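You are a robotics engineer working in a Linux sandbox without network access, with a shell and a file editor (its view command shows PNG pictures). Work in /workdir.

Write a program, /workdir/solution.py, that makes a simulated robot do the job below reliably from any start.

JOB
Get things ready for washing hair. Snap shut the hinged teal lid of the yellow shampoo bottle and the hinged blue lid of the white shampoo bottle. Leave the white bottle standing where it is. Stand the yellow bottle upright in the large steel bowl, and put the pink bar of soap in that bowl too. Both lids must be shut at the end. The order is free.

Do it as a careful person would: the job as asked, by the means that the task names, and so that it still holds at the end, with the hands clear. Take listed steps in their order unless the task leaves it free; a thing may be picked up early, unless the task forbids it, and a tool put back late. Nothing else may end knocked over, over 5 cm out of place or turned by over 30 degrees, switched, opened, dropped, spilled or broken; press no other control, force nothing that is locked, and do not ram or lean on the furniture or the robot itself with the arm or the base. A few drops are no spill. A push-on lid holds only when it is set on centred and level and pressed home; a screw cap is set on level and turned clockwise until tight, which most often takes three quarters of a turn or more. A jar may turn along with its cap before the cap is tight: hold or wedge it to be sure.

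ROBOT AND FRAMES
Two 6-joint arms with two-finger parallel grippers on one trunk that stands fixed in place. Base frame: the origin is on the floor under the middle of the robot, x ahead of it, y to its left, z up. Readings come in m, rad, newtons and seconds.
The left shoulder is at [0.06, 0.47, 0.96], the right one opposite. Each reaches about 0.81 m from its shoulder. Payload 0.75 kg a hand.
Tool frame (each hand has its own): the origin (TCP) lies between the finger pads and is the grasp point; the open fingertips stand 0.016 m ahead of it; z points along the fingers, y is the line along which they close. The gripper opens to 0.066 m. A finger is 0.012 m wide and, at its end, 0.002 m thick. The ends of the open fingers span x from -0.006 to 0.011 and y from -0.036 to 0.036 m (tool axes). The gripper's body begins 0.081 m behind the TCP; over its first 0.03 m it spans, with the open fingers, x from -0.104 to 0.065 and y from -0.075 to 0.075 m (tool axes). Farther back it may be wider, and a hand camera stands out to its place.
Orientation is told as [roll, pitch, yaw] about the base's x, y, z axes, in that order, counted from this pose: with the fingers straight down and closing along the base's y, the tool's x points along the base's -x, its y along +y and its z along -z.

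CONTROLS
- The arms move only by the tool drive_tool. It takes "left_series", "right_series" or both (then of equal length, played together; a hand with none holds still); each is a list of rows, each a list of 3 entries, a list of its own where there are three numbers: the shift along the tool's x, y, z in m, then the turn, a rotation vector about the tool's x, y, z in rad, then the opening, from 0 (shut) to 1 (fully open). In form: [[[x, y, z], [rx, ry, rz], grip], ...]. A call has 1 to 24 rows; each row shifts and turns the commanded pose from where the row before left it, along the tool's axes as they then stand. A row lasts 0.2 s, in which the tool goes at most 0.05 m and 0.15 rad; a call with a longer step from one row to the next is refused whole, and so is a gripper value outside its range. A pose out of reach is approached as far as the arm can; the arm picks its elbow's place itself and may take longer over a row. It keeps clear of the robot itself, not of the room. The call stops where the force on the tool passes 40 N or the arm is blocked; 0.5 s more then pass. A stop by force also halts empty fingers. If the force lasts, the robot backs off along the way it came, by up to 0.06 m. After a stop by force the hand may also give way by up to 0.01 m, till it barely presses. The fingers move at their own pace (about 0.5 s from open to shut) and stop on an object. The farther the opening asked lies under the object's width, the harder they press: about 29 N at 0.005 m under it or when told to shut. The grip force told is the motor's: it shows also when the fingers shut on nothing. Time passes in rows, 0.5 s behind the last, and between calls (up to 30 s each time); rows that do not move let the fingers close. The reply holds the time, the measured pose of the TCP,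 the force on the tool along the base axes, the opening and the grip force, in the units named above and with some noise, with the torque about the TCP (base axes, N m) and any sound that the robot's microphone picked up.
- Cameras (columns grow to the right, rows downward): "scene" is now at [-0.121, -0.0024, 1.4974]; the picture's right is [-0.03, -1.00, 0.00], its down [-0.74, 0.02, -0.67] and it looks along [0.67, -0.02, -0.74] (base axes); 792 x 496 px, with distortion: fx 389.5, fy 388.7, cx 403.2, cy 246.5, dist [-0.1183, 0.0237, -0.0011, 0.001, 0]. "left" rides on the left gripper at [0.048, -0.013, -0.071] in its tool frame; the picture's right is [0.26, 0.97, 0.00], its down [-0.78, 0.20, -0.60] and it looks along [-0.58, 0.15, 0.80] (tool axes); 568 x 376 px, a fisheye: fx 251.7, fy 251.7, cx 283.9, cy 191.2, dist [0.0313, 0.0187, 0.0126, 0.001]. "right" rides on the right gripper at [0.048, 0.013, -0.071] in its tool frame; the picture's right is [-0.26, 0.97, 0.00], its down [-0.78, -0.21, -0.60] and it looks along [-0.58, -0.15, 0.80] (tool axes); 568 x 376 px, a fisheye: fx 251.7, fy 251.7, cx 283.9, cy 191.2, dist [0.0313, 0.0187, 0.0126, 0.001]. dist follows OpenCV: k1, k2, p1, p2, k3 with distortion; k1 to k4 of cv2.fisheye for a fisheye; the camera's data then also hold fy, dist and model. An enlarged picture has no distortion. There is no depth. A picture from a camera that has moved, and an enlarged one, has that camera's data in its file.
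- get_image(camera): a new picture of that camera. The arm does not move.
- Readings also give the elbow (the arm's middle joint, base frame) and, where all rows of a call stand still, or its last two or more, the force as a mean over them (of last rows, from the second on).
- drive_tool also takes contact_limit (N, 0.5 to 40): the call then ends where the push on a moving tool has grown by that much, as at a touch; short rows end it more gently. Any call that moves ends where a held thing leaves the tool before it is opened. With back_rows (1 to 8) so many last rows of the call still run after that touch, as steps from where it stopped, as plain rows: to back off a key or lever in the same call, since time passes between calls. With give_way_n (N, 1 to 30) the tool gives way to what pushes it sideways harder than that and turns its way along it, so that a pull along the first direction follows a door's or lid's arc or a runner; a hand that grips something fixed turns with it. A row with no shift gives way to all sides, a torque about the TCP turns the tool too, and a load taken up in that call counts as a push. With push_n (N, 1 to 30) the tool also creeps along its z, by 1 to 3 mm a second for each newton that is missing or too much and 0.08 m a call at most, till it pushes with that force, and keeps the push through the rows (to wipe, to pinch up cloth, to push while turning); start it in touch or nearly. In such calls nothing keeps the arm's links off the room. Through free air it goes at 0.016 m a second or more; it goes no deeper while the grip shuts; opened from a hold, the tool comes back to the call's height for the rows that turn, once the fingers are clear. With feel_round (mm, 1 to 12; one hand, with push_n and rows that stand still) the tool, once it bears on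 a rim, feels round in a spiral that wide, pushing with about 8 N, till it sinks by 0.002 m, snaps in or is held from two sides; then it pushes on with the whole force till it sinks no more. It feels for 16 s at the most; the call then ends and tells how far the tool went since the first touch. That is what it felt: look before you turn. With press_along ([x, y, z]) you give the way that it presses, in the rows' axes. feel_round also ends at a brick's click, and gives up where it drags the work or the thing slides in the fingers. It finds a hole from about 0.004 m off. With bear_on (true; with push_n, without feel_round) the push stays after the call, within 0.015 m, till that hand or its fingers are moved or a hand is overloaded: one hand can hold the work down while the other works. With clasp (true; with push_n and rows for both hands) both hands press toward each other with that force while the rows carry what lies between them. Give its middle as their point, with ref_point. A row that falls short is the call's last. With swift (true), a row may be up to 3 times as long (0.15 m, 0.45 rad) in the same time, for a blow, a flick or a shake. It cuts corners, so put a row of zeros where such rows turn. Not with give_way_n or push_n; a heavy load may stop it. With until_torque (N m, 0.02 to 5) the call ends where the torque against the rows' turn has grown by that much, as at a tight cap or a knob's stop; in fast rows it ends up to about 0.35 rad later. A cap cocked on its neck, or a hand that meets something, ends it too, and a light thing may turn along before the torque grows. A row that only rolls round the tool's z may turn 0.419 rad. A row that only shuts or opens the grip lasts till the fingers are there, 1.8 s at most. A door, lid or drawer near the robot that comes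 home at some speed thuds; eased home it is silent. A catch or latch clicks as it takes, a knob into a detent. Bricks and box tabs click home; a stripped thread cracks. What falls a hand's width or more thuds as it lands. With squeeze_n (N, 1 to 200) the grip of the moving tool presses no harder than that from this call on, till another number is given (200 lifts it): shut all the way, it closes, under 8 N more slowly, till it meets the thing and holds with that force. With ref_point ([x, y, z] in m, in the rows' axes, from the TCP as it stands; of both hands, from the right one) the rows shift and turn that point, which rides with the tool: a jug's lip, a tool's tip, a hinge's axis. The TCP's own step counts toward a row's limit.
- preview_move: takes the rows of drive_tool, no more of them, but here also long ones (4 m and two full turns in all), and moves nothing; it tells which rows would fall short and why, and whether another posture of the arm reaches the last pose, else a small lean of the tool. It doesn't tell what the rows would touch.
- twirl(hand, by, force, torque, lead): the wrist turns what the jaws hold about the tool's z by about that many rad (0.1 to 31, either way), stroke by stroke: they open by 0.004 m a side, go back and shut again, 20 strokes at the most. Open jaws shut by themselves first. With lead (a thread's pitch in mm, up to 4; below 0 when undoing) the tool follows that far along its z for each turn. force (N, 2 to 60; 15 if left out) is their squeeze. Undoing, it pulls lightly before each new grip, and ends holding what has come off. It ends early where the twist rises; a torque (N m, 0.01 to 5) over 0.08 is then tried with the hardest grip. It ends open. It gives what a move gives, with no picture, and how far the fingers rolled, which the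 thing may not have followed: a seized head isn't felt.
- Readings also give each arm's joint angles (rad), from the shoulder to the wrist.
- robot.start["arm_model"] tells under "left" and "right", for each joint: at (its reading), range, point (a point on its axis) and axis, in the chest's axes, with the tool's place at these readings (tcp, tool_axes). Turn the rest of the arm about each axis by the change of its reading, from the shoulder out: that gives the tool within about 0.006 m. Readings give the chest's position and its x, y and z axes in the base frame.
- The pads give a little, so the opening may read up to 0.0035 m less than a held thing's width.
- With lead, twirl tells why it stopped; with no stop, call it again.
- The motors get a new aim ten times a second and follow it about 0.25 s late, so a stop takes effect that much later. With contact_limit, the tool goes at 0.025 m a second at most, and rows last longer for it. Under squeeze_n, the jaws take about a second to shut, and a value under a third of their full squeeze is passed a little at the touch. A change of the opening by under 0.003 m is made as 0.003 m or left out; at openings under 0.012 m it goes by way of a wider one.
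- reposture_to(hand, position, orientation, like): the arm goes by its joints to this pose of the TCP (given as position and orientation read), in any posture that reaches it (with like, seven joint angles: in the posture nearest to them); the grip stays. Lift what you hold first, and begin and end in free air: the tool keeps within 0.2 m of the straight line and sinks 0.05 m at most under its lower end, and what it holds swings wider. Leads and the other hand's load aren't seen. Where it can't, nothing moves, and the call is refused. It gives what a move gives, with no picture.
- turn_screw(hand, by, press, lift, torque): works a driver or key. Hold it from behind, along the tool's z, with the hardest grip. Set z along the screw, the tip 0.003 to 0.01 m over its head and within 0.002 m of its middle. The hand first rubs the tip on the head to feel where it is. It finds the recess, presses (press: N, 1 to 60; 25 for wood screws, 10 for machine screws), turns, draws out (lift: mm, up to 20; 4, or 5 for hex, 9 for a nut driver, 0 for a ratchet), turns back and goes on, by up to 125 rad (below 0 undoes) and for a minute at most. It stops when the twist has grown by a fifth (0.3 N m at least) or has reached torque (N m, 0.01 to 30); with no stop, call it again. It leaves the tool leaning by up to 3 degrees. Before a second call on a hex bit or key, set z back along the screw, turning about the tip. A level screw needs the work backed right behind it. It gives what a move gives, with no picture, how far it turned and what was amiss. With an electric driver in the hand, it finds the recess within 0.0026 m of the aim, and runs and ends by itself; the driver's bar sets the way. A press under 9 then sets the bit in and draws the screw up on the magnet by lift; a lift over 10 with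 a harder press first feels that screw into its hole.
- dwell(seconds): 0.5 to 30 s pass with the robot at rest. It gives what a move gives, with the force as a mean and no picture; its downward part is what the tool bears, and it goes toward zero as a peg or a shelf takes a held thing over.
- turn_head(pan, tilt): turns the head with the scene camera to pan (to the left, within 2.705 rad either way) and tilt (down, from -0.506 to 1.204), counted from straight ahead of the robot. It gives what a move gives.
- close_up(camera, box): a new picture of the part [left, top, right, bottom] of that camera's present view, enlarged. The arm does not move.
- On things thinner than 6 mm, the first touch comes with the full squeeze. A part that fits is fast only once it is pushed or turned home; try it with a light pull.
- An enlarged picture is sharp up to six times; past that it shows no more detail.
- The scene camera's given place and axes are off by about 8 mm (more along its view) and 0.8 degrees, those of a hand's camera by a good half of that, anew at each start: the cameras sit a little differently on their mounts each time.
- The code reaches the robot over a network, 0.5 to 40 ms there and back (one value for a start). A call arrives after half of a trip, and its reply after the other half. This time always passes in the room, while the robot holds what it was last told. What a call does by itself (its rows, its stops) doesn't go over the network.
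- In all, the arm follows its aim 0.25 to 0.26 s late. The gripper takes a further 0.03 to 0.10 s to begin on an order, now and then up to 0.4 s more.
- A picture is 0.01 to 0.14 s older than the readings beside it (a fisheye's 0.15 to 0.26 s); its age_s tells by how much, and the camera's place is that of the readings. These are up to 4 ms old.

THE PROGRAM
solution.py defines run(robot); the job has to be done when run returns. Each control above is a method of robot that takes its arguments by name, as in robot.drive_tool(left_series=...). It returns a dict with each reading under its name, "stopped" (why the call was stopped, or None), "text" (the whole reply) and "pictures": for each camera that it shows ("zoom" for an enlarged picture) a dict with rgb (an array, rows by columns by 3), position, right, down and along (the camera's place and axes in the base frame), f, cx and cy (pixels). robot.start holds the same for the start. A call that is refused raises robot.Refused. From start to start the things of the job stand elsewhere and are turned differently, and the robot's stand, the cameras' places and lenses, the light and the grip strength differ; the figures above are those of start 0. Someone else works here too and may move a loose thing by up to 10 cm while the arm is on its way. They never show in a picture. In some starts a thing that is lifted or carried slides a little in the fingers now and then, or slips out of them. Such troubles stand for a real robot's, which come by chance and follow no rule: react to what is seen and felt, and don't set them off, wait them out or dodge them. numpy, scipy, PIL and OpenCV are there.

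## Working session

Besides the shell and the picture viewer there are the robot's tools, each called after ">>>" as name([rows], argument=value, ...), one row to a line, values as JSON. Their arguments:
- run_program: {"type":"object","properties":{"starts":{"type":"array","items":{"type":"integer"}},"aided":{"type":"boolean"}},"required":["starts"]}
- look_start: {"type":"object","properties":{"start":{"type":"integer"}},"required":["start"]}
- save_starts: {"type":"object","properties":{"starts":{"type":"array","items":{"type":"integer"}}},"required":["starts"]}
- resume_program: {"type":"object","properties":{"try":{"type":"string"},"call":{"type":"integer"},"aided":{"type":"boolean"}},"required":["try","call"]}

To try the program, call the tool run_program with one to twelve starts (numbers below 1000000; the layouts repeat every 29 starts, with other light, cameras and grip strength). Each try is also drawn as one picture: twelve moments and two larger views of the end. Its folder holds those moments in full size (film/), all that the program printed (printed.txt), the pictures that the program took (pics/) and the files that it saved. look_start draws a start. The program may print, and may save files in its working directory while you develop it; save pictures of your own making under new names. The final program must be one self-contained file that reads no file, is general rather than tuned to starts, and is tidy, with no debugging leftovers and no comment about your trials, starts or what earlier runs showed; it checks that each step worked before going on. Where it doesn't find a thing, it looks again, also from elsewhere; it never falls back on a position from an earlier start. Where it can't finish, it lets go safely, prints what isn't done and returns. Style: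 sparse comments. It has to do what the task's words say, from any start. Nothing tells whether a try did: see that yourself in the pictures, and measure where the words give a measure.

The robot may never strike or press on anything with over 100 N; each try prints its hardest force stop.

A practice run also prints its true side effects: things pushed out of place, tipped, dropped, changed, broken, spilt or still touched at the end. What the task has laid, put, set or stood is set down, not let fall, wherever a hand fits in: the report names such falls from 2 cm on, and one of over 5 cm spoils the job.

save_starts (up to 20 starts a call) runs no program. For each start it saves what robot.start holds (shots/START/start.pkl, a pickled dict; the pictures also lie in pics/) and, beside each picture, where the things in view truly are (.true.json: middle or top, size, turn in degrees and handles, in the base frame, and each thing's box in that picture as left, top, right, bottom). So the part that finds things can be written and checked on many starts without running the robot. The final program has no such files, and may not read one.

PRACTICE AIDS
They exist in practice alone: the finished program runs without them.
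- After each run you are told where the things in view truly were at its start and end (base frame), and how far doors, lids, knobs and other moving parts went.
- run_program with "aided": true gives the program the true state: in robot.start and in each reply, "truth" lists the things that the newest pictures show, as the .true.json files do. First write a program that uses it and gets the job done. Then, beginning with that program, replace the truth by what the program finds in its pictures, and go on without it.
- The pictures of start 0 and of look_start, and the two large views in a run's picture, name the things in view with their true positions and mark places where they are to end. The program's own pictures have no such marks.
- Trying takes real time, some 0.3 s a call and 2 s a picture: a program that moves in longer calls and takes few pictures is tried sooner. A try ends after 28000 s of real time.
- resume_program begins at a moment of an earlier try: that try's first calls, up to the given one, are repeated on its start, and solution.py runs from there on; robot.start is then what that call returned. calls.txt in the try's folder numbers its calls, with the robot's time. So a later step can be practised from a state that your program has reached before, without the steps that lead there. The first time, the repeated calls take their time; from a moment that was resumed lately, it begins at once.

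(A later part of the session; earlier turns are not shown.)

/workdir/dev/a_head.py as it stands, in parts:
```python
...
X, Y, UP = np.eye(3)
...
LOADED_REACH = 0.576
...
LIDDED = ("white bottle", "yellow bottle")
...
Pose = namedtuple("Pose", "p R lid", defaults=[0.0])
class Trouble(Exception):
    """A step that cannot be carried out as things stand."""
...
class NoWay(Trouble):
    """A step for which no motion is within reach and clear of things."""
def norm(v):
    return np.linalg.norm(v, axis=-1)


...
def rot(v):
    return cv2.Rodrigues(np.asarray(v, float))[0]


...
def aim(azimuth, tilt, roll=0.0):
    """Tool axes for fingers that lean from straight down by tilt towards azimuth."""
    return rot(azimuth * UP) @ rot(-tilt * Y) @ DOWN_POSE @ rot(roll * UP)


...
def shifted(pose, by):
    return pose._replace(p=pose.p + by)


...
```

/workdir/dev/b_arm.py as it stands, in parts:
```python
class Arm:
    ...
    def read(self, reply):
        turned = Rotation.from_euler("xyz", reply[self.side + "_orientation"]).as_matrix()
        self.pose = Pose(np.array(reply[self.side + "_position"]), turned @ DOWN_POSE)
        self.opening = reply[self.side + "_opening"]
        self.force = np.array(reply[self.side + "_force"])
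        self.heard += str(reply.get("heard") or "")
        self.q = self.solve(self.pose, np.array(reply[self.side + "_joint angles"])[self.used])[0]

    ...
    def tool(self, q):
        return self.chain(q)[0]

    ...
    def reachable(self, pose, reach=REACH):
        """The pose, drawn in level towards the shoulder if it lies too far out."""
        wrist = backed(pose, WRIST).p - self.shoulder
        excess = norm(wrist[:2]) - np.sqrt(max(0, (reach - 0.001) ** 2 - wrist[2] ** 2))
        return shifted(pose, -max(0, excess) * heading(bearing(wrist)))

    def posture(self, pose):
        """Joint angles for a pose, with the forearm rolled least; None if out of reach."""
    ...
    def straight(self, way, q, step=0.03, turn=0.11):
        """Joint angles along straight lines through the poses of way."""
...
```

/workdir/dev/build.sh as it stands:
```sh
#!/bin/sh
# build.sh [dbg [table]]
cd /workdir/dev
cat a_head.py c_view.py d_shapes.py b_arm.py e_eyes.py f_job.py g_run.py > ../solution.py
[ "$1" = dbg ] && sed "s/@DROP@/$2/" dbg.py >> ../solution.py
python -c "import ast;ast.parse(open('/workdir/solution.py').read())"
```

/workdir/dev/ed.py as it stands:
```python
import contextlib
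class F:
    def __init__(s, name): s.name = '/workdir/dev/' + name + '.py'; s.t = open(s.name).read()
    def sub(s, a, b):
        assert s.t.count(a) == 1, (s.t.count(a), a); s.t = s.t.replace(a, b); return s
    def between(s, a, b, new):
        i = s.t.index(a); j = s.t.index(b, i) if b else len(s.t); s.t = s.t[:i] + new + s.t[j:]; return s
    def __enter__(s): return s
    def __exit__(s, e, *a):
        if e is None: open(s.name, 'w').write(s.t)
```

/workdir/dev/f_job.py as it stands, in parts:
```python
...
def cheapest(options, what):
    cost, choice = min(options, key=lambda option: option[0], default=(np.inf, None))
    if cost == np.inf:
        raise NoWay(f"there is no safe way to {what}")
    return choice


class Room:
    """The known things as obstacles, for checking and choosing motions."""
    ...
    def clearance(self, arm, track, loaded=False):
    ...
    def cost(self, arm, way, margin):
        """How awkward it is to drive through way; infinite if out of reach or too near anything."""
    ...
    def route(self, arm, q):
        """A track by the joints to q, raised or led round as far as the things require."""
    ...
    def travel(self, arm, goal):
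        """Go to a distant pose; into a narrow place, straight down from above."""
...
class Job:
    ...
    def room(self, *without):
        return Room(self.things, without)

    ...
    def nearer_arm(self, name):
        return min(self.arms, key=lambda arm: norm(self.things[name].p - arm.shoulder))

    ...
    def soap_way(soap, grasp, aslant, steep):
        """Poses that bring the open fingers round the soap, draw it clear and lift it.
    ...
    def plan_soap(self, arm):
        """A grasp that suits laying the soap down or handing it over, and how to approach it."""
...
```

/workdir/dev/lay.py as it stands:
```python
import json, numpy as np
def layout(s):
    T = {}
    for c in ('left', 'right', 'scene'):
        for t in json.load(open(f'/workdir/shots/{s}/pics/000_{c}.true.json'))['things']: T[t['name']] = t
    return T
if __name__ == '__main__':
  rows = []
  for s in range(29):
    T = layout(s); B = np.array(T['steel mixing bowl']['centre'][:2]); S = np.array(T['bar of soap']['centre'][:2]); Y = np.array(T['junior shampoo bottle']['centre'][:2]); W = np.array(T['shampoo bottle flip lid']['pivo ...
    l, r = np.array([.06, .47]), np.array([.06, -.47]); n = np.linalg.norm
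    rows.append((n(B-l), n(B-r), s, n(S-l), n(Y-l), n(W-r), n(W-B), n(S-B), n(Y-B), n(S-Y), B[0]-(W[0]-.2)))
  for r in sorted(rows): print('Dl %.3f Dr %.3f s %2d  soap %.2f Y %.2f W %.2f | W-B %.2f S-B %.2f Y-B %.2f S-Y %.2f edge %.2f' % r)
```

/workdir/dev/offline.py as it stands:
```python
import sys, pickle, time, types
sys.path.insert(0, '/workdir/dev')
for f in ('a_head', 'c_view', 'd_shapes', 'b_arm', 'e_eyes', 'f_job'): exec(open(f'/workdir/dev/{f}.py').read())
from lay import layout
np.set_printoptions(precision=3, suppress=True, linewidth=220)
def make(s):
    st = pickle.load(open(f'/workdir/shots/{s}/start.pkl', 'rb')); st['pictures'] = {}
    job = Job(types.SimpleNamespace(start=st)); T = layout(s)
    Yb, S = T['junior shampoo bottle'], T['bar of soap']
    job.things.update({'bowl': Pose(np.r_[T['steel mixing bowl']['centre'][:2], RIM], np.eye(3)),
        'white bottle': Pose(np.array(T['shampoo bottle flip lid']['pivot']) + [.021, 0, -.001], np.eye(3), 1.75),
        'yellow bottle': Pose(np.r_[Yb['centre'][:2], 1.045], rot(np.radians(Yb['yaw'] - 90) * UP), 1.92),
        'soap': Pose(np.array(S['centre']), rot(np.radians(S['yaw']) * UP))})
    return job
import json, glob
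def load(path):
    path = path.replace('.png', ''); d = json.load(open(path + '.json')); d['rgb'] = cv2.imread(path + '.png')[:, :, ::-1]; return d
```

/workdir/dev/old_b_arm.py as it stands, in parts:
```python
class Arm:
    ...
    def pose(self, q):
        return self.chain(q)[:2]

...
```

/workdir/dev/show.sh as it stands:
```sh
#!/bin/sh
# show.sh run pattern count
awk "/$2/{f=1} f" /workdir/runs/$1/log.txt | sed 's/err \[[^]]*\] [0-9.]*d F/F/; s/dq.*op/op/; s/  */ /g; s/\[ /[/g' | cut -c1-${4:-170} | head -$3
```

```bash
cd /workdir/dev; cp f_job.py /tmp/f_job_before_route.py; cat > /tmp/e.py <<'E'
from ed import F
with F('f_job') as f:
    f.sub('''            routes.append((100 * max(0, wanted - min(gaps)) + 0.1 * tight + 0.03 * len(track), min(gaps), track))
''', '''            routes.append((100 * max(0, wanted - min(gaps)) + 0.1 * tight + 0.03 * len(track), track))
''')
    f.sub('''        _, gap, track = min(routes, key=lambda route: route[0])
        if gap < min(wanted, 0.01):
            raise Trouble(f"the {arm.side} arm has no clear way")
        return track
''', '''        return cheapest(routes, "get there")
''')
    f.sub('''        ending, gap = [q], self.clearance(arm, [q], arm.holds)
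        if gap < 0.025 and norm(goal.p - arm.pose.p) > 0.15:
            with suppress(Trouble):
                rise = arm.straight([arm.reachable(shifted(goal, 0.1 * UP))], q, 0.02)
                if self.clearance(arm, rise, arm.holds) > gap - 0.002:
                    ending = rise[::-1] + ending
        arm.follow(self.route(arm, ending[0]) + ending[1:])
''', '''        gap = partial(self.clearance, arm, loaded=arm.holds)
        track = self.route(arm, q)
        if gap([q]) < 0.025 and norm(goal.p - arm.pose.p) > 0.15:
            with suppress(Trouble):
                top, *descent = arm.straight([arm.reachable(shifted(goal, 0.1 * UP))], q, 0.02)[::-1] + [q]
                if gap(descent) > gap(track) - 0.002:
                    track = self.route(arm, top) + descent
        if gap(track) < min(gap([arm.q, q]) - 0.004, 0.007):
            raise Trouble(f"the {arm.side} arm has no clear way")
        arm.follow(track)
''')
    f.sub('''                if all(least < total for total, _ in options):
                    options.append((least + room.cost(arm, self.soap_way(soap, *choice), 0.008), choice))
''', '''                if all(least < total for total, _ in options):
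                    way = self.soap_way(soap, *choice)
                    above = arm.reachable(shifted(way[0], 0.1 * UP), LOADED_REACH)
                    options.append((least + room.cost(arm, [above] + way, 0.008), choice))
''')
E
PYTHONPATH=. python /tmp/e.py
cat > t_jit.py <<'E'
from offline import *
import sys
if len(sys.argv) > 3: exec(open(sys.argv[3]).read())
from multiprocessing import Pool
def one(a):
    s, k = a; job = make(s); T = job.things; rng = np.random.default_rng(100 * s + k)
    for n in LIDDED: T[n] = T[n]._replace(lid=0.0)
    if k:
        for n, d, r in (('soap', .003, .1), ('yellow bottle', .003, .05), ('bowl', .003, 0)):
            T[n] = Pose(T[n].p + rng.normal(0, d, 3) * [1, 1, n != 'bowl'], rot(rng.normal(0, r) * UP) @ T[n].R, T[n].lid)
    arm = job.nearer_arm('soap')
    arm.q = arm.posture(Pose(np.array([0.25, 0.52 * arm.sign, 1.2]), aim(0, 0))); arm.pose = arm.tool(arm.q)
    t = time.time()
    try: ch = job.plan_soap(arm)
    except Trouble: return s, k, 'noplan'
    t = time.time() - t
    way = job.soap_way(T['soap'], *ch); tr = []
    def follow(track): tr.extend(track); arm.q = track[-1]; arm.pose = arm.tool(arm.q)
    arm.follow = follow
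    try: job.room().travel(arm, way[0])
    except Trouble as e: return s, k, 'noroute'
    down = arm.straight(way[1:], arm.q, .01)
    yb = Room({'yellow bottle': T['yellow bottle']}); r = job.room('soap')
    return s, k, 'gap %2.0f %2.0f yb %2.0f tilt %3.0f back %3.0f asl %3.0f st %d %.0fs' % (1e3 * r.clearance(arm, tr), 1e3 * r.clearance(arm, down), 1e3 * yb.clearance(arm, tr + down), np.degrees(np.arcsin(ch[0].R[0, 2])), 1e3 * ch[0].p[0], np.degrees(ch[1]), ch[2], t)
if __name__ == '__main__':
    L = range(29) if sys.argv[1] == 'all' else eval(sys.argv[1])
    for r in Pool(2).map(one, [(s, k) for s in L for k in range(int(sys.argv[2]))]): print(*r)
E
python t_jit.py all 1 > /tmp/new.txt; python t_jit.py all 1 /tmp/f_job_before_route.py > /tmp/old.txt; paste /tmp/old.txt /tmp/new.txt
```

```text
0 0 gap 50 28 yb 28 tilt -30 back  -3 asl   0 st 0 2s	0 0 gap 50 28 yb 28 tilt -30 back  -3 asl   0 st 0 2s
1 0 gap 60 31 yb 31 tilt  22 back -16 asl   0 st 0 2s	1 0 gap 60 31 yb 31 tilt  22 back -16 asl   0 st 0 2s
2 0 gap 60 45 yb 45 tilt  22 back   3 asl   0 st 0 1s	2 0 gap 60 45 yb 45 tilt  22 back   3 asl   0 st 0 1s
3 0 gap 60 40 yb 40 tilt  30 back   3 asl   0 st 0 2s	3 0 gap 60 40 yb 40 tilt  30 back   3 asl   0 st 0 2s
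4 0 gap 58 30 yb 49 tilt  15 back -16 asl   0 st 0 1s	4 0 gap 58 30 yb 49 tilt  15 back -16 asl   0 st 0 1s
5 0 gap 60 52 yb 56 tilt   0 back -16 asl   0 st 0 1s	5 0 gap 60 52 yb 56 tilt   0 back -16 asl   0 st 0 1s
6 0 gap 60 40 yb 40 tilt  30 back   3 asl   0 st 0 2s	6 0 gap 60 40 yb 40 tilt  30 back   3 asl   0 st 0 2s
7 0 gap 60 26 yb 26 tilt  22 back   3 asl   0 st 0 2s	7 0 gap 60 26 yb 26 tilt  22 back   3 asl   0 st 0 2s
8 0 gap 60 49 yb 49 tilt  15 back   3 asl   0 st 0 1s	8 0 gap 60 49 yb 49 tilt  15 back   3 asl   0 st 0 1s
9 0 gap 55 27 yb 27 tilt -45 back  -2 asl   0 st 0 3s	9 0 gap 55 27 yb 27 tilt -45 back  -2 asl   0 st 0 2s
10 0 gap 60 40 yb 40 tilt -30 back  -3 asl   0 st 0 2s	10 0 gap 60 40 yb 40 tilt -30 back  -3 asl   0 st 0 2s
11 0 gap 60 40 yb 40 tilt -30 back  -3 asl   0 st 0 2s	11 0 gap 60 40 yb 40 tilt -30 back  -3 asl   0 st 0 1s
12 0 gap 32 27 yb 27 tilt -15 back  -3 asl   0 st 1 3s	12 0 gap 32 27 yb 27 tilt -15 back  -3 asl   0 st 1 2s
13 0 gap 60 56 yb 56 tilt   0 back  22 asl   0 st 0 1s	13 0 gap 60 56 yb 56 tilt   0 back  22 asl   0 st 0 1s
14 0 gap 47 30 yb 34 tilt -30 back  -3 asl   8 st 0 2s	14 0 gap 47 30 yb 34 tilt -30 back  -3 asl   8 st 0 2s
15 0 gap 27 20 yb 20 tilt  30 back   3 asl   0 st 0 2s	15 0 gap 27 20 yb 20 tilt  30 back   3 asl   0 st 0 2s
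16 0 gap 60 40 yb 40 tilt  30 back   3 asl   0 st 0 1s	16 0 gap 60 40 yb 40 tilt  30 back   3 asl   0 st 0 1s
17 0 gap 60 30 yb 30 tilt -22 back  -3 asl   0 st 0 3s	17 0 gap 60 30 yb 30 tilt -22 back  -3 asl   0 st 0 2s
18 0 gap 53 43 yb 43 tilt   0 back  22 asl   0 st 0 1s	18 0 gap 53 43 yb 43 tilt   0 back  22 asl   0 st 0 1s
19 0 gap 59 29 yb 29 tilt -30 back  -3 asl   0 st 0 3s	19 0 gap 59 29 yb 29 tilt -30 back  -3 asl   0 st 0 3s
20 0 gap 29 27 yb 27 tilt  15 back   3 asl   0 st 0 2s	20 0 gap 29 27 yb 27 tilt  15 back   3 asl   0 st 0 2s
21 0 gap 60 35 yb 49 tilt  15 back -16 asl   0 st 0 2s	21 0 gap 60 35 yb 49 tilt  15 back -16 asl   0 st 0 1s
22 0 gap 41 39 yb 39 tilt   0 back -16 asl   0 st 0 1s	22 0 gap 41 39 yb 39 tilt   0 back -16 asl   0 st 0 1s
23 0 gap 36 36 yb 36 tilt  15 back   3 asl   0 st 0 1s	23 0 gap 36 36 yb 36 tilt  15 back   3 asl   0 st 0 1s
24 0 gap 21 11 yb 22 tilt -22 back  -3 asl   0 st 1 7s	24 0 gap 21 11 yb 22 tilt -22 back  -3 asl   0 st 1 7s
25 0 gap 43 34 yb 34 tilt  -7 back  16 asl   0 st 0 1s	25 0 gap 43 34 yb 34 tilt  -7 back  16 asl   0 st 0 1s
26 0 gap 36  9 yb  9 tilt -30 back  16 asl   0 st 0 6s	26 0 gap 36  9 yb  9 tilt -30 back  16 asl   0 st 0 6s
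27 0 gap 55 56 yb 55 tilt   0 back  22 asl   0 st 0 1s	27 0 gap 55 56 yb 55 tilt   0 back  22 asl   0 st 0 1s
28 0 gap 53 27 yb 36 tilt  -7 back  22 asl   8 st 0 2s	28 0 gap 53 27 yb 36 tilt  -7 back  22 asl   8 st 0 2s
```

```bash
cd /workdir/dev; python t_jit.py "[24,26]" 14 > /tmp/new.txt; python t_jit.py "[24,26]" 14 /tmp/f_job_before_route.py > /tmp/old.txt; paste /tmp/old.txt /tmp/new.txt
```

```text
24 0 gap 21 11 yb 22 tilt -22 back  -3 asl   0 st 1 7s	24 0 gap 21 11 yb 22 tilt -22 back  -3 asl   0 st 1 7s
24 1 gap 12 10 yb 12 tilt   7 back   3 asl   0 st 0 6s	24 1 gap 12 10 yb 12 tilt   7 back   3 asl   0 st 0 7s
24 2 gap 19 15 yb 19 tilt   7 back  23 asl   0 st 0 6s	24 2 gap 19 15 yb 19 tilt   7 back  23 asl   0 st 0 7s
24 3 gap 22 12 yb 21 tilt -22 back  -3 asl   0 st 1 6s	24 3 gap 22 12 yb 21 tilt -22 back  -3 asl   0 st 1 7s
24 4 gap 23 14 yb 26 tilt -22 back  -3 asl   0 st 1 6s	24 4 gap 23 14 yb 26 tilt -22 back  -3 asl   0 st 1 6s
24 5 gap 22 15 yb 25 tilt -22 back  -3 asl   0 st 1 6s	24 5 gap 22 15 yb 25 tilt -22 back  -3 asl   0 st 1 6s
24 6 gap 29 18 yb 18 tilt -22 back  -3 asl   0 st 1 6s	24 6 gap 29 18 yb 18 tilt -22 back  -3 asl   0 st 1 6s
24 7 gap 18 10 yb 26 tilt -22 back  -3 asl   0 st 1 7s	24 7 gap 18 10 yb 26 tilt -22 back  -3 asl   0 st 1 7s
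24 8 gap  8 10 yb  8 tilt   7 back   3 asl   0 st 0 6s	24 8 gap  8 10 yb  8 tilt   7 back   3 asl   0 st 0 7s
24 9 gap 15 11 yb 22 tilt -22 back  -3 asl   0 st 1 6s	24 9 gap 15 11 yb 22 tilt -22 back  -3 asl   0 st 1 7s
24 10 gap 19 15 yb 18 tilt   7 back   3 asl   0 st 1 5s	24 10 gap 19 15 yb 18 tilt   7 back   3 asl   0 st 1 5s
24 11 gap 19 16 yb 16 tilt  15 back  25 asl   0 st 0 5s	24 11 gap 19 16 yb 16 tilt  15 back  25 asl   0 st 0 5s
24 12 gap 16  6 yb 15 tilt -22 back  -3 asl   0 st 1 7s	24 12 gap 16  6 yb 15 tilt -22 back  -3 asl   0 st 1 8s
24 13 gap 24 12 yb 18 tilt -22 back  -3 asl   0 st 1 6s	24 13 gap 24 12 yb 18 tilt -22 back  -3 asl   0 st 1 6s
26 0 gap 36  9 yb  9 tilt -30 back  16 asl   0 st 0 5s	26 0 gap 36  9 yb  9 tilt -30 back  16 asl   0 st 0 5s
26 1 gap 33 12 yb 12 tilt -30 back  -3 asl  -8 st 0 6s	26 1 gap 33 12 yb 12 tilt -30 back  -3 asl  -8 st 0 6s
26 2 gap 45 14 yb 14 tilt -30 back  16 asl  -8 st 0 7s	26 2 gap 45 14 yb 14 tilt -30 back  16 asl  -8 st 0 8s
26 3 gap 33 10 yb 10 tilt -30 back  -3 asl  -8 st 0 6s	26 3 gap 33 10 yb 10 tilt -30 back  -3 asl  -8 st 0 7s
26 4 gap 40 14 yb 14 tilt -22 back  -3 asl -16 st 0 7s	26 4 gap 40 14 yb 14 tilt -22 back  -3 asl -16 st 0 8s
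26 5 gap 50 28 yb 28 tilt -38 back  17 asl   0 st 0 7s	26 5 gap 50 28 yb 28 tilt -38 back  17 asl   0 st 0 7s
26 6 gap 42 21 yb 21 tilt -38 back  17 asl   0 st 0 7s	26 6 gap 42 21 yb 21 tilt -38 back  17 asl   0 st 0 8s
26 7 gap 48 27 yb 27 tilt -38 back  17 asl   0 st 0 6s	26 7 gap 48 27 yb 27 tilt -38 back  17 asl   0 st 0 8s
26 8 gap 41 12 yb 12 tilt -30 back  16 asl   0 st 0 6s	26 8 gap 41 12 yb 12 tilt -30 back  16 asl   0 st 0 7s
26 9 gap 42 14 yb 14 tilt -22 back  -3 asl -16 st 0 8s	26 9 gap 42 14 yb 14 tilt -22 back  -3 asl -16 st 0 9s
26 10 gap 38 14 yb 14 tilt -30 back  -3 asl  -8 st 0 5s	26 10 gap 38 14 yb 14 tilt -30 back  -3 asl  -8 st 0 6s
26 11 gap 34  8 yb  8 tilt -30 back  16 asl   0 st 0 5s	26 11 gap 34  8 yb  8 tilt -30 back  16 asl   0 st 0 6s
26 12 gap 37 10 yb 10 tilt -30 back  16 asl   0 st 0 7s	26 12 gap 37 10 yb 10 tilt -30 back  16 asl   0 st 0 7s
26 13 gap 42 14 yb 14 tilt -30 back  16 asl   0 st 0 5s	26 13 gap 42 14 yb 14 tilt -30 back  16 asl   0 st 0 5s
```

```bash
cd /workdir/dev; cat > /tmp/r.py <<'E'
from offline import *
if len(sys.argv) > 1: exec(open(sys.argv[1]).read())
from multiprocessing import Pool
def one(k):
    rng = np.random.default_rng(k)
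    job = make(24); T = job.things
    T['white bottle'] = T['white bottle']._replace(lid=0.0)
    T['soap'] = Pose(np.array([.449,.208,.868]) + rng.normal(0, .001, 3), rot(np.radians(105 + rng.normal())*UP))
    T['yellow bottle'] = Pose(np.array([.419,.317,1.051]) + rng.normal(0, .001, 3), rot(np.radians(-94)*UP), 0.05)
    T['bowl'] = shifted(T['bowl'], np.array([.003,.004,0]))
    arm = job.left
    arm.q = arm.posture(Pose(np.array([0.25, 0.52, 1.2]), aim(0, 0))); arm.pose = arm.tool(arm.q)
    ch = job.plan_soap(arm)
    way = job.soap_way(T['soap'], *ch); tr = []
    def follow(track): tr.extend(track); arm.q = track[-1]; arm.pose = arm.tool(arm.q)
    arm.follow = follow
    try: job.room().travel(arm, way[0])
    except Trouble as e: return k, 'noroute'
    down = arm.straight(way[1:], arm.q, .01)
    yb = Room({'yellow bottle': T['yellow bottle']}); r = job.room('soap')
    return k, 'gap %2.0f %2.0f yb %2.0f tilt %3.0f back %3.0f asl %3.0f st %d' % (1e3 * r.clearance(arm, tr), 1e3 * r.clearance(arm, down), 1e3 * yb.clearance(arm, tr + down), np.degrees(np.arcsin(ch[0].R[0, 2])), 1e3 * ch[0].p[0], np.degrees(ch[1]), ch[2])
for r in Pool(2).map(one, range(8)): print(*r)
E
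PYTHONPATH=.:$PYTHONPATH python /tmp/r.py /tmp/f_job_before_route.py > /tmp/old.txt; PYTHONPATH=.:$PYTHONPATH python /tmp/r.py > /tmp/new.txt; paste /tmp/old.txt /tmp/new.txt; ./build.sh dbg
```

```text
0 noroute	0 noroute
1 gap 26 15 yb 20 tilt  22 back   3 asl   0 st 1	1 gap 26 15 yb 20 tilt  22 back   3 asl   0 st 1
2 gap 15 12 yb 12 tilt  -7 back  -3 asl   0 st 1	2 gap 15 12 yb 12 tilt  -7 back  -3 asl   0 st 1
3 gap 17 14 yb 14 tilt  -7 back  -3 asl   0 st 1	3 gap 17 14 yb 14 tilt  -7 back  -3 asl   0 st 1
4 gap 14 12 yb 12 tilt  -7 back  -3 asl   0 st 1	4 gap 14 12 yb 12 tilt  -7 back  -3 asl   0 st 1
5 gap 15 13 yb 13 tilt  -7 back  -3 asl   0 st 1	5 gap 15 13 yb 13 tilt  -7 back  -3 asl   0 st 1
6 gap 24 15 yb 20 tilt  22 back   3 asl   0 st 1	6 gap 24 15 yb 20 tilt  22 back   3 asl   0 st 1
7 gap 25 14 yb 20 tilt  22 back   3 asl   0 st 1	7 gap 25 14 yb 20 tilt  22 back   3 asl   0 st 1
```

```bash
cd /workdir/dev; cat > /tmp/r2.py <<'E'
from offline import *
k = 0
rng = np.random.default_rng(k)
job = make(24); T = job.things
T['white bottle'] = T['white bottle']._replace(lid=0.0)
T['soap'] = Pose(np.array([.449,.208,.868]) + rng.normal(0, .001, 3), rot(np.radians(105 + rng.normal())*UP))
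T['yellow bottle'] = Pose(np.array([.419,.317,1.051]) + rng.normal(0, .001, 3), rot(np.radians(-94)*UP), 0.05)
T['bowl'] = shifted(T['bowl'], np.array([.003,.004,0]))
arm = job.left
arm.q = arm.posture(Pose(np.array([0.25, 0.52, 1.2]), aim(0, 0))); arm.pose = arm.tool(arm.q)
ch = job.plan_soap(arm); print(ch)
way = job.soap_way(T['soap'], *ch); room = job.room()
goal = way[0]; q = arm.posture(goal)
above = arm.reachable(shifted(way[0], 0.1 * UP), LOADED_REACH)
print(goal.p, above.p, arm.reachable(shifted(way[0], 0.1 * UP)).p)
qa = arm.posture(above)
print(np.array([room.clearance(arm, [x]) for x in [qa] + arm.straight(way, qa, .03, .2)]) * 1e4 // 1)
print(np.array([room.clearance(arm, [x]) for x in [qa] + arm.straight(way, qa, .005, .2)]) * 1e4 // 1)
rise = arm.straight([arm.reachable(shifted(goal, 0.1 * UP))], q, 0.02)
print([round(room.clearance(arm, [x]), 4) for x in [q] + rise])
print(np.array([room.clearance(arm, [x]) for x in room.route(arm, q)]) * 1e4 // 1)
print(np.array([room.clearance(arm, [x]) for x in room.route(arm, rise[-1])]) * 1e4 // 1)
E
PYTHONPATH=.:$PYTHONPATH python /tmp/r2.py; grep -n "def hand_points" -A28 d_shapes.py
```

```text
(Pose(p=array([-0.003,  0.   ,  0.006]), R=array([[ 0.991, -0.   , -0.131],
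       [-0.   , -1.   ,  0.   ],
       [-0.131,  0.   , -0.991]]), lid=0.0), np.float64(0.0), 0)
[0.447 0.214 0.949] [0.447 0.214 1.049] [0.447 0.214 1.049]
[495. 288. 109.  94.  99. 102. 127.  67.  67.  96. 111.  99.]
[495. 452. 410. 370. 332. 296. 261. 225. 194. 157. 122.  87.  52.  43.  58.  93.  97.  92. 106. 114. 109.  99.  96.  99. 105. 102. 102. 109. 114. 117. 126. 127.  96.  81.  62.  68.  62.  67.  67.  61.  65.  60.  81.
  89. 115. 126. 118. 118. 108. 105. 101. 104. 100.  96.  99.]
[np.float64(0.0098), np.float64(0.0092), np.float64(0.0044), np.float64(0.0181), np.float64(0.0324), np.float64(0.0493)]
[600. 600. 600. 600. 600. 600. 600. 600. 600. 600. 600. 600. 600. 600. 600. 600. 600. 600. 600. 387. 194.  43.  74.  97.]
[600. 600. 600. 600. 600. 600. 600. 600. 600. 600. 600. 600. 600. 580. 550. 600. 600. 600. 600. 493.]
68:def hand_points(sign):
69-    """Fingers, slide, cameras and wrist of a hand, in its tool frame."""
70-    fingers = [(0.003 + x * (0.005 + 0.021 * s), side * (0.033 + y * (0.002 + 0.024 * min(s, 0.8))), 0.016 - 0.071 * s)
71-               for s in np.linspace(0, 1, 8) for x in (-1, 0, 1) for y in (0, 1) for side in (-1, 1)]
72-    camera = [(x, y - 0.013 * sign, z) for y in (-0.01, 0, 0.01) for x, z in
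73-              ((0.045, -0.078), (0.058, -0.066), (0.068, -0.078), (0.056, -0.091))]
74-    return np.vstack([fingers, camera, block((-0.028, -0.075, -0.111), (0.03, 0.075, -0.081)),
75-                      block((-0.112, -0.024, -0.15), (-0.05, 0.024, -0.1)),
76-                      block((-0.035, -0.04, -0.24), (0.035, 0.04, -0.12), 0.02)])
77-
78-
79-def rise_needed(points, bowl, margin=0.0):
80-    """How far points must be raised to keep that margin over the bowl."""
81-    radius = norm((points - bowl.p)[..., :2]) + margin
82-    inside = np.maximum(BOWL_FLOOR, RIM - 0.0117 - np.sqrt(np.maximum(0.1228 ** 2 - radius ** 2, 0)))
83-    ground = np.select([radius < 0.1228, radius < 0.14 + 2 * margin], [inside, RIM], TABLE)
84-    return np.max(ground + bowl.p[2] - RIM + margin - points[..., 2], axis=-1)
85-
86-
87-def outside(points, corners):
88-    """Signed distance of plane points from the convex hull of corners."""
89-    hull = corners[cv2.convexHull(corners.astype(np.float32), returnPoints=False)[:, 0]]
90-    side = np.roll(hull, -1, 0) - hull
91-    normal = side[:, ::-1] * [1, -1] / (norm(side)[:, None] + 1e-12)
92-    return (points @ normal.T - np.sum(hull * normal, 1)).max(1)
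93-
94-
95-def fit(view, name, guesses, slack, colours=None):
96-    """The pose whose outline matches the view best, and the share of edge points that agree with it.
```

```bash
cd /workdir/dev; cat > /tmp/e.py <<'E'
from ed import F
with F('f_job') as f:
    f.sub('''            raise Trouble(f"the {arm.side} arm has no clear way")''', '''            raise NoWay(f"the {arm.side} arm has no clear way")''')
    f.sub('''    def cost(self, arm, way, margin):''', '''    def cost(self, arm, way, margin, step=0.03):''')
    f.sub('''arm.straight(way[1:], q, 0.03, 0.2))''', '''arm.straight(way[1:], q, step, 0.2))''')
    f.sub('''room.cost(arm, [above] + way, 0.008), choice))''', '''room.cost(arm, [above] + way, 0.008, 0.015), choice))''')
E
PYTHONPATH=. python /tmp/e.py; PYTHONPATH=.:$PYTHONPATH python /tmp/r.py; python t_jit.py "[24,26]" 14 > /tmp/new.txt; cat /tmp/new.txt
```

```text
0 gap 25 14 yb 21 tilt  22 back   3 asl   0 st 1
1 gap 26 15 yb 20 tilt  22 back   3 asl   0 st 1
2 gap 15 12 yb 12 tilt  -7 back  -3 asl   0 st 1
3 gap 17 14 yb 14 tilt  -7 back  -3 asl   0 st 1
4 gap 14 12 yb 12 tilt  -7 back  -3 asl   0 st 1
5 gap 15 13 yb 13 tilt  -7 back  -3 asl   0 st 1
6 gap 24 15 yb 20 tilt  22 back   3 asl   0 st 1
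7 gap 25 14 yb 20 tilt  22 back   3 asl   0 st 1
24 0 gap 21 11 yb 22 tilt -22 back  -3 asl   0 st 1 9s
24 1 gap 12 10 yb 12 tilt   7 back   3 asl   0 st 0 10s
24 2 gap 19 15 yb 19 tilt   7 back  23 asl   0 st 0 10s
24 3 gap 16 10 yb 16 tilt   7 back   3 asl   0 st 1 10s
24 4 gap 23 14 yb 26 tilt -22 back  -3 asl   0 st 1 7s
24 5 gap 22 15 yb 25 tilt -22 back  -3 asl   0 st 1 10s
24 6 gap 29 18 yb 18 tilt -22 back  -3 asl   0 st 1 9s
24 7 gap 28 20 yb 20 tilt -30 back -27 asl   0 st 1 11s
24 8 gap 17 10 yb 15 tilt   7 back   3 asl   0 st 1 10s
24 9 gap 15 11 yb 22 tilt -22 back  -3 asl   0 st 1 12s
24 10 gap 27 15 yb 24 tilt -22 back  -3 asl   0 st 1 9s
24 11 gap 19 16 yb 16 tilt  15 back  25 asl   0 st 0 10s
24 12 gap 24  9 yb  9 tilt -30 back -27 asl   0 st 1 14s
24 13 gap 24 12 yb 18 tilt -22 back  -3 asl   0 st 1 10s
26 0 gap 36  9 yb  9 tilt -30 back  16 asl   0 st 0 10s
26 1 gap 33 12 yb 12 tilt -30 back  -3 asl  -8 st 0 10s
26 2 gap 45 14 yb 14 tilt -30 back  16 asl  -8 st 0 13s
26 3 gap 33 10 yb 10 tilt -30 back  -3 asl  -8 st 0 10s
26 4 gap 40 14 yb 14 tilt -22 back  -3 asl -16 st 0 12s
26 5 gap 50 28 yb 28 tilt -38 back  17 asl   0 st 0 11s
26 6 gap 42 21 yb 21 tilt -38 back  17 asl   0 st 0 12s
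26 7 gap 48 27 yb 27 tilt -38 back  17 asl   0 st 0 11s
26 8 gap 41 12 yb 12 tilt -30 back  16 asl   0 st 0 11s
26 9 gap 42 14 yb 14 tilt -22 back  -3 asl -16 st 0 13s
26 10 gap 38 14 yb 14 tilt -30 back  -3 asl  -8 st 0 8s
26 11 gap 34  8 yb  8 tilt -30 back  16 asl   0 st 0 9s
26 12 gap 37 10 yb 10 tilt -30 back  16 asl   0 st 0 10s
26 13 gap 42 14 yb 14 tilt -30 back  16 asl   0 st 0 8s
```

```bash
cd /workdir/dev; python t_jit.py all 1 > /tmp/new.txt; python t_jit.py all 1 /tmp/f_job_before_route.py > /tmp/old.txt; diff <(sed 's/ [0-9]*s$//' /tmp/old.txt) <(sed 's/ [0-9]*s$//' /tmp/new.txt); ./build.sh dbg; wc -l ../solution.py
```

```text
1575 ../solution.py
```

>>> run_program(starts=[285,256,227,258,229,287], aided=true)

```text
start 285: the program ran to its end; ended at 174 s after 125 calls; force stops 0; side effects: none; picture: runs/054_start285/film.png
truly, at the start (base frame, m): shampoo bottle flip lid middle [0.502, -0.24, 1.066], turned to 100.0 degrees (shut 0.0, open 150.0); junior shampoo bottle flip lid middle [0.425, 0.347, 1.064], turned to 110.0 degrees (shut 0.0, open 150.0); junior shampoo bottle middle [0.422, 0.316, 0.947], turned -6.0 degrees; steel mixing bowl middle [0.504, -0.022, 0.912], turned 87.0 degrees; bar of soap middle [0.447, 0.203, 0.865], turned -84.0 degrees; shampoo bottle middle [0.53, -0.24, 0.947], turned 90.0 degrees
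truly, at the end (base frame, m): shampoo bottle flip lid middle [0.53, -0.24, 1.05], turned to -0.0 degrees (shut 0.0, open 150.0); junior shampoo bottle flip lid middle [0.521, -0.009, 1.054], turned to -0.0 degrees (shut 0.0, open 150.0); junior shampoo bottle middle [0.521, -0.009, 0.951], turned -42.0 degrees; steel mixing bowl middle [0.504, -0.022, 0.912], turned 87.0 degrees; bar of soap middle [0.483, -0.043, 0.869], turned -45.0 degrees
truly, parts that move: shampoo bottle flip lid turns from 0 (shut) to 150 (open) degrees: 100 at the start, -0 to 100 on the way, -0 at the end; junior shampoo bottle flip lid turns from 0 (shut) to 150 (open) degrees: 110 at the start, -0 to 110 on the way, -0 at the end; right table drawer slides from 0 (shut) to 320 (open) mm: 0 at the start, 0 to 0 on the way, 0 at the end; right bulb wall of the blue bottle slides from 0 (shut) to 4 (open) mm: -0 at the start, -0 to -0 on the way, -0 at the end; left bulb wall of the blue bottle slides from 0 (shut) to 4 (open) mm: -0 at the start, -0 to -0 on the way, -0 at the end; left table drawer slides from 0 (shut) to 320 (open) mm: 0 at the start, 0 to 0 on the way, 0 at the end
Done.

start 256: the program ran to its end; ended at 177 s after 128 calls; force stops 0; side effects: none; picture: runs/054_start256/film.png
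truly, at the start (base frame, m): shampoo bottle flip lid middle [0.502, -0.24, 1.066], turned to 100.0 degrees (shut 0.0, open 150.0); junior shampoo bottle flip lid middle [0.425, 0.347, 1.064], turned to 110.0 degrees (shut 0.0, open 150.0); junior shampoo bottle middle [0.422, 0.316, 0.947], turned -6.0 degrees; steel mixing bowl middle [0.504, -0.022, 0.912], turned 87.0 degrees; bar of soap middle [0.447, 0.203, 0.865], turned -84.0 degrees; shampoo bottle middle [0.53, -0.24, 0.947], turned 90.0 degrees
truly, at the end (base frame, m): shampoo bottle flip lid middle [0.53, -0.24, 1.05], turned to -0.0 degrees (shut 0.0, open 150.0); junior shampoo bottle flip lid middle [0.511, -0.018, 1.054], turned to -0.0 degrees (shut 0.0, open 150.0); junior shampoo bottle middle [0.512, -0.017, 0.951], turned -44.0 degrees; steel mixing bowl middle [0.495, -0.03, 0.912], turned 88.0 degrees; bar of soap middle [0.476, -0.053, 0.869], turned -41.0 degrees
truly, parts that move: shampoo bottle flip lid turns from 0 (shut) to 150 (open) degrees: 100 at the start, -0 to 100 on the way, -0 at the end; junior shampoo bottle flip lid turns from 0 (shut) to 150 (open) degrees: 110 at the start, -0 to 110 on the way, -0 at the end; right table drawer slides from 0 (shut) to 320 (open) mm: 0 at the start, 0 to 0 on the way, 0 at the end; right bulb wall of the blue bottle slides from 0 (shut) to 4 (open) mm: -0 at the start, -0 to -0 on the way, -0 at the end; left bulb wall of the blue bottle slides from 0 (shut) to 4 (open) mm: -0 at the start, -0 to -0 on the way, -0 at the end; left table drawer slides from 0 (shut) to 320 (open) mm: 0 at the start, 0 to 0 on the way, 0 at the end
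Done.

start 227: the program ran to its end; ended at 181 s after 132 calls; force stops 0; side effects: none; picture: runs/054_start227/film.png
truly, at the start (base frame, m): shampoo bottle flip lid middle [0.502, -0.24, 1.066], turned to 100.0 degrees (shut 0.0, open 150.0); junior shampoo bottle flip lid middle [0.425, 0.347, 1.064], turned to 110.0 degrees (shut 0.0, open 150.0); junior shampoo bottle middle [0.422, 0.316, 0.947], turned -6.0 degrees; steel mixing bowl middle [0.504, -0.022, 0.912], turned 87.0 degrees; bar of soap middle [0.447, 0.203, 0.865], turned -84.0 degrees; shampoo bottle middle [0.53, -0.24, 0.947], turned 90.0 degrees
truly, at the end (base frame, m): shampoo bottle flip lid middle [0.53, -0.24, 1.05], turned to -0.0 degrees (shut 0.0, open 150.0); junior shampoo bottle flip lid middle [0.52, -0.009, 1.054], turned to -0.0 degrees (shut 0.0, open 150.0); junior shampoo bottle middle [0.52, -0.009, 0.951], turned -47.0 degrees; steel mixing bowl middle [0.504, -0.022, 0.912], turned 87.0 degrees; bar of soap middle [0.483, -0.043, 0.869], turned -45.0 degrees
truly, parts that move: shampoo bottle flip lid turns from 0 (shut) to 150 (open) degrees: 100 at the start, -0 to 100 on the way, -0 at the end; junior shampoo bottle flip lid turns from 0 (shut) to 150 (open) degrees: 110 at the start, -0 to 110 on the way, -0 at the end; right table drawer slides from 0 (shut) to 320 (open) mm: 0 at the start, 0 to 0 on the way, 0 at the end; left bulb wall of the blue bottle slides from 0 (shut) to 4 (open) mm: -0 at the start, -0 to -0 on the way, -0 at the end; left table drawer slides from 0 (shut) to 320 (open) mm: 0 at the start, 0 to 0 on the way, 0 at the end; right bulb wall of the blue bottle slides from 0 (shut) to 4 (open) mm: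 -0 at the start, -0 to -0 on the way, -0 at the end
Done.

start 258: the program ran to its end; ended at 202 s after 139 calls; force stops 0; side effects: none; picture: runs/054_start258/film.png
truly, at the start (base frame, m): shampoo bottle flip lid middle [0.502, -0.24, 1.066], turned to 100.0 degrees (shut 0.0, open 150.0); junior shampoo bottle flip lid middle [0.462, 0.314, 1.064], turned to 110.0 degrees (shut 0.0, open 150.0); junior shampoo bottle middle [0.489, 0.331, 0.947], turned 122.0 degrees; steel mixing bowl middle [0.476, 0.009, 0.912], turned -179.0 degrees; bar of soap middle [0.466, 0.228, 0.865], turned 155.0 degrees; shampoo bottle middle [0.53, -0.24, 0.947], turned 90.0 degrees
truly, at the end (base frame, m): shampoo bottle flip lid middle [0.53, -0.24, 1.05], turned to -0.0 degrees (shut 0.0, open 150.0); junior shampoo bottle flip lid middle [0.464, -0.01, 1.054], turned to -0.0 degrees (shut 0.0, open 150.0); junior shampoo bottle middle [0.464, -0.011, 0.951], turned 141.0 degrees; steel mixing bowl middle [0.479, 0.007, 0.912], turned -179.0 degrees; bar of soap middle [0.503, 0.026, 0.869], turned 129.0 degrees
truly, parts that move: shampoo bottle flip lid turns from 0 (shut) to 150 (open) degrees: 100 at the start, -0 to 100 on the way, -0 at the end; junior shampoo bottle flip lid turns from 0 (shut) to 150 (open) degrees: 110 at the start, -0 to 110 on the way, -0 at the end; right table drawer slides from 0 (shut) to 320 (open) mm: 0 at the start, 0 to 0 on the way, 0 at the end; left bulb wall of the blue bottle slides from 0 (shut) to 4 (open) mm: -0 at the start, -0 to -0 on the way, -0 at the end; left table drawer slides from 0 (shut) to 320 (open) mm: 0 at the start, 0 to 0 on the way, 0 at the end; left bulb wall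 of the serum bottle slides from 0 (shut) to 4 (open) mm: -0 at the start, -0 to -0 on the way, -0 at the end; right bulb wall of the blue bottle slides from 0 (shut) to 4 (open) mm: -0 at the start, -0 to -0 on the way, -0 at the end
Trouble: the left arm did not get there: stopped in row 6 (left hand): the held thing left the tool; the commanded pose is now the measured one
Done.

start 229: the program ran to its end; ended at 176 s after 132 calls; force stops 0; side effects: none; picture: runs/054_start229/film.png
truly, at the start (base frame, m): shampoo bottle flip lid middle [0.502, -0.24, 1.066], turned to 100.0 degrees (shut 0.0, open 150.0); junior shampoo bottle flip lid middle [0.462, 0.314, 1.064], turned to 110.0 degrees (shut 0.0, open 150.0); junior shampoo bottle middle [0.489, 0.331, 0.947], turned 122.0 degrees; steel mixing bowl middle [0.476, 0.009, 0.912], turned -179.0 degrees; bar of soap middle [0.466, 0.228, 0.865], turned 155.0 degrees; shampoo bottle middle [0.53, -0.24, 0.947], turned 90.0 degrees
truly, at the end (base frame, m): shampoo bottle flip lid middle [0.53, -0.24, 1.05], turned to -0.0 degrees (shut 0.0, open 150.0); junior shampoo bottle flip lid middle [0.503, 0.025, 1.054], turned to -0.0 degrees (shut 0.0, open 150.0); junior shampoo bottle middle [0.502, 0.025, 0.951], turned 139.0 degrees; steel mixing bowl middle [0.478, 0.006, 0.912], turned -180.0 degrees; bar of soap middle [0.471, -0.016, 0.869], turned 142.0 degrees
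truly, parts that move: shampoo bottle flip lid turns from 0 (shut) to 150 (open) degrees: 100 at the start, -0 to 100 on the way, -0 at the end; junior shampoo bottle flip lid turns from 0 (shut) to 150 (open) degrees: 110 at the start, -0 to 110 on the way, -0 at the end; right table drawer slides from 0 (shut) to 320 (open) mm: 0 at the start, 0 to 0 on the way, 0 at the end; left bulb wall of the blue bottle slides from 0 (shut) to 4 (open) mm: -0 at the start, -0 to -0 on the way, -0 at the end; right bulb wall of the blue bottle slides from 0 (shut) to 4 (open) mm: -0 at the start, -0 to -0 on the way, -0 at the end; left table drawer slides from 0 (shut) to 320 (open) mm: 0 at the start, 0 to 0 on the way, 0 at the end; left bulb wall of the serum bottle slides from 0 (shut) to 4 (open) mm: -0 at the start, -0 to -0 on the way, -0 at the end; right bulb wall of the serum bottle slides from 0 (shut) to 4 (open) mm: -0 at the start, -0 to -0 on the way, -0 at the end
Done.

start 287: the program ran to its end; ended at 169 s after 139 calls; force stops 0; side effects: shampoo tipped; picture: runs/054_start287/film.png
truly, at the start (base frame, m): shampoo bottle flip lid middle [0.502, -0.24, 1.066], turned to 100.0 degrees (shut 0.0, open 150.0); junior shampoo bottle flip lid middle [0.462, 0.314, 1.064], turned to 110.0 degrees (shut 0.0, open 150.0); junior shampoo bottle middle [0.489, 0.331, 0.947], turned 122.0 degrees; steel mixing bowl middle [0.476, 0.009, 0.912], turned -179.0 degrees; bar of soap middle [0.466, 0.228, 0.865], turned 155.0 degrees; shampoo bottle middle [0.53, -0.24, 0.947], turned 90.0 degrees
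truly, at the end (base frame, m): shampoo bottle flip lid middle [0.53, -0.24, 1.05], turned to -0.0 degrees (shut 0.0, open 150.0); junior shampoo bottle flip lid middle [0.38, 0.163, 0.872], turned to 0.0 degrees (shut 0.0, open 150.0); junior shampoo bottle middle [0.448, 0.239, 0.872], turned 138.0 degrees; steel mixing bowl middle [0.478, 0.007, 0.912], turned -179.0 degrees; bar of soap middle [0.489, -0.005, 0.869], turned 129.0 degrees
truly, parts that move: shampoo bottle flip lid turns from 0 (shut) to 150 (open) degrees: 100 at the start, -0 to 100 on the way, -0 at the end; junior shampoo bottle flip lid turns from 0 (shut) to 150 (open) degrees: 110 at the start, -0 to 110 on the way, 0 at the end; right table drawer slides from 0 (shut) to 320 (open) mm: 0 at the start, 0 to 0 on the way, 0 at the end; left bulb wall of the blue bottle slides from 0 (shut) to 4 (open) mm: -0 at the start, -0 to -0 on the way, -0 at the end; left table drawer slides from 0 (shut) to 320 (open) mm: 0 at the start, 0 to 0 on the way, 0 at the end; left bulb wall of the serum bottle slides from 0 (shut) to 4 (open) mm: -0 at the start, -0 to -0 on the way, -0 at the end; right bulb wall of the blue bottle slides from 0 (shut) to 4 (open) mm: -0 at the start, -0 to -0 on the way, -0 at the end
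Trouble: the left arm did not get there: stopped in row 7 (left hand): the held thing left the tool; the commanded pose is now the measured one
Trouble: there is no safe way to stand the yellow bottle up
Trouble: there is no safe way to stand the yellow bottle up
Trouble: there is no safe way to stand the yellow bottle up
Trouble: there is no safe way to stand the yellow bottle up
Not done: stand the yellow bottle in the bowl
```

```bash
cd /workdir; dev/show.sh 054_start287 "> take_bottle" 50 220
```

```text
> take_bottle
> lift_bottle
> plan_bottle
< plan_bottle 8.0s ((-0.8454890269814073), (0.9773843811168246))
 #93 l t=137.1 to [0.448 0.372 1.082] F [0. 2. 7.] q [2.05 0.99 0.91 -1.42] op 0.066 
 fit31 yellow bottle q=0.89 p [0.49 0.332 1.042] yaw 38 up [3.8 -2.5] lid 3 moved [1.7 5.1 -1.2] | err [0.5 0.9 -2.6] 5.7d lid -0.0 0.1s
 fit32 yellow bottle q=0.89 p [0.49 0.332 1.043] yaw 38 up [3.4 -2.1] lid 3 moved [-2.4 1.4 -3.6] | err [0. 1.1 -2.4] 5.6d lid -0.0 0.1s
 #96 l t=138.8 to [0.476 0.349 1.059] F [-12. 3. -2.] q [2.01 1.05 0.8 -1.45] op 0.066 
 fit33 yellow bottle q=0.92 p [0.488 0.332 1.046] yaw 33 up [-1. 2.6] lid 3 moved [-3.4 0.7 0.2] | err [-1.7 0.7 1.1] 1.1d lid -0.0 0.0s
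 #98 l t=140.1 to [0.489 0.331 1.042] F [-12. 3. -2.] q [2.01 1.1 0.74 -1.48] op 0.066 
> grasp yellow bottle
 #99 grip 0.0 0.0395 33.5 y[0.495, 0.338, 0.948] y126 t5
 #100 l t=142.9 to [0.49 0.332 1.061] F [2. -2. -13.] q [1.97 1.03 0.78 -1.41] op 0.0395 y[0.493, 0.337, 0.961] y125 t5
 fit34 yellow bottle q=0.94 p [0.483 0.333 1.061] yaw 36 up [-5.1 -0.8] lid 2 moved [-3.3 1.7 2.7] | err [-4.9 2. 4. ] 1.1d lid -0.0 0.0s
 !! call 102 stopped in row 7 (left hand): the held thing left the tool; the commanded pose is now the measured one None [-0.2, -1.6, 0.3] [0.1, -0.3, 0.3]
< lift_bottle TROUBLE the left arm did not get there: stopped in row 7 (left hand): the held thing left the tool; the commanded pose is now the measured one
< take_bottle TROUBLE the left arm did not get there: stopped in row 7 (left hand): the held thing left the tool; the commanded pose is now the measured one
> take_stock
 #103 grip 1.0 0.066 0.1 y[0.449, 0.239, 0.872] y138 t90 ylid 0.0
 #104 l t=150.7 to [0.25 0.52 1.2 ] F [3. -0. -8.] q [1.5 0.01 2.06 -0.26] op 0.066 y[0.448, 0.239, 0.872] y138 t90
 fit35 white bottle q=1.00 p [0.529 -0.242 1.045] yaw 6 up [3.1 -0.8] lid 4 moved [-0. 0. -1.5] | err [-1.7 -2.1 -0.5] 5.7d lid -0.0 0.2s
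 fit36 yellow bottle q=0.21 p [0.239 0.12 1.046] yaw 44 up [-0. -0.] lid 0 moved [-2. 4. -0.1] | err [-158.4 -61.9 195.9] -3.5d lid 0.0 0.8s
 fit37 yellow bottle q=0.87 p [0.384 0.162 0.872] yaw -1 up [-37.5 -43.3] lid 3 moved [-1.3 -1.6 0.1] | err [-13.5 -19.3 22.1] -49.1d lid 0.0 0.2s
 fit38 yellow bottle q=0.67 p [0.322 0.139 0.945] yaw -27 up [-39.8 -40.6] lid 49 moved [47.9 12.6 -64.8] | err [-75.4 -42.3 95.2] -74.4d lid 0.0 0.4s
 fit39 soap q=0.69 p [0.493 -0.008 0.867] yaw 128 up [-0.3 1.8] lid 0 moved [13.4 -5.2 0.2] | err [4. -2.9 -1.8] -0.7d lid 0 0.0s
 fit40 soap q=0.75 p [0.495 -0.008 0.867] yaw 130 up [4.6 4.2] lid 0 moved [15.1 -4.8 -0.3] | err [5.7 -2.6 -2.3] 0.9d lid 0 0.1s
 survey: missing [] score 0.76 shift [-0.008 -0.007 0.008] bowl err [-1. -5.] 
> right_bottle
> plan_righting
< plan_righting TROUBLE there is no safe way to stand the yellow bottle up
< right_bottle TROUBLE there is no safe way to stand the yellow bottle up
> take_stock
 fit41 white bottle q=1.00 p [0.529 -0.242 1.044] yaw 6 up [2.9 -0.7] lid 4 moved [-0.1 0. -1.6] | err [-1.7 -2.1 -0.6] 5.6d lid -0.0 0.1s
 fit42 yellow bottle q=0.22 p [0.239 0.12 1.046] yaw 173 up [-0. -0.2] lid 0 moved [-1.4 4.6 -0.5] | err [-157.7 -61.2 195.5] -54.6d lid 0.0 0.4s
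 fit43 yellow bottle q=0.87 p [0.384 0.162 0.872] yaw -11 up [-37.5 -43.3] lid 3 moved [0.2 0.1 -0.3] | err [-13.3 -19.3 21.7] -58.6d lid 0.0 0.1s
 fit44 yellow bottle q=0.87 p [0.384 0.162 0.872] yaw -11 up [-37.5 -43.3] lid 3 moved [0.2 0.1 -0.3] | err [-13.3 -19.3 21.7] -58.7d lid 0.0 0.3s
 fit45 yellow bottle q=0.67 p [0.322 0.14 0.944] yaw -26 up [-39.8 -40.7] lid 49 moved [48.6 12.7 -65.9] | err [-74.6 -42. 94.1] -74.3d lid 0.0 0.5s
 fit46 soap q=0.71 p [0.489 -0.008 0.87 ] yaw 127 up [-5.5 -1.5] lid 0 moved [9.6 -5.3 2.7] | err [0.1 -3.4 0.7] -1.8d lid 0 0.0s
 fit47 soap q=0.70 p [0.489 -0.008 0.87 ] yaw 128 up [-3.5 -1.9] lid 0 moved [9.2 -5.4 3.5] | err [-0.3 -3.5 1.5] -0.7d lid 0 0.1s
 survey: missing [] score 0.76 shift [-0.008 -0.007 0.008] bowl err [-1. -5.] 
> right_bottle
> plan_righting
< plan_righting TROUBLE there is no safe way to stand the yellow bottle up
< right_bottle TROUBLE there is no safe way to stand the yellow bottle up
> take_stock
 fit48 white bottle q=1.00 p [0.529 -0.242 1.044] yaw 6 up [2.7 -0.6] lid 4 moved [-0.1 0. -1.6] | err [-1.9 -2.1 -0.6] 5.7d lid -0.0 0.1s
 fit49 yellow bottle q=0.22 p [0.238 0.119 1.046] yaw 89 up [-0. -0.] lid 0 moved [-2.3 4. -0.1] | err [-158.7 -62.1 195.9] 41.6d lid 0.0 0.4s
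 fit50 yellow bottle q=0.87 p [0.384 0.162 0.871] yaw -16 up [-37.5 -43.3] lid 3 moved [0.1 0. -0.6] | err [-13.2 -19.2 21.4] -63.5d lid 0.0 0.1s
 fit51 yellow bottle q=0.87 p [0.384 0.162 0.871] yaw -16 up [-37.5 -43.3] lid 3 moved [0.1 0. -0.6] | err [-13.2 -19.2 21.4] -63.5d lid 0.0 0.3s
 fit52 yellow bottle q=0.66 p [0.321 0.139 0.946] yaw -27 up [-39.9 -40.6] lid 49 moved [47.2 12.5 -64.2] | err [-76.2 -42.5 95.8] -74.5d lid 0.0 0.4s
```

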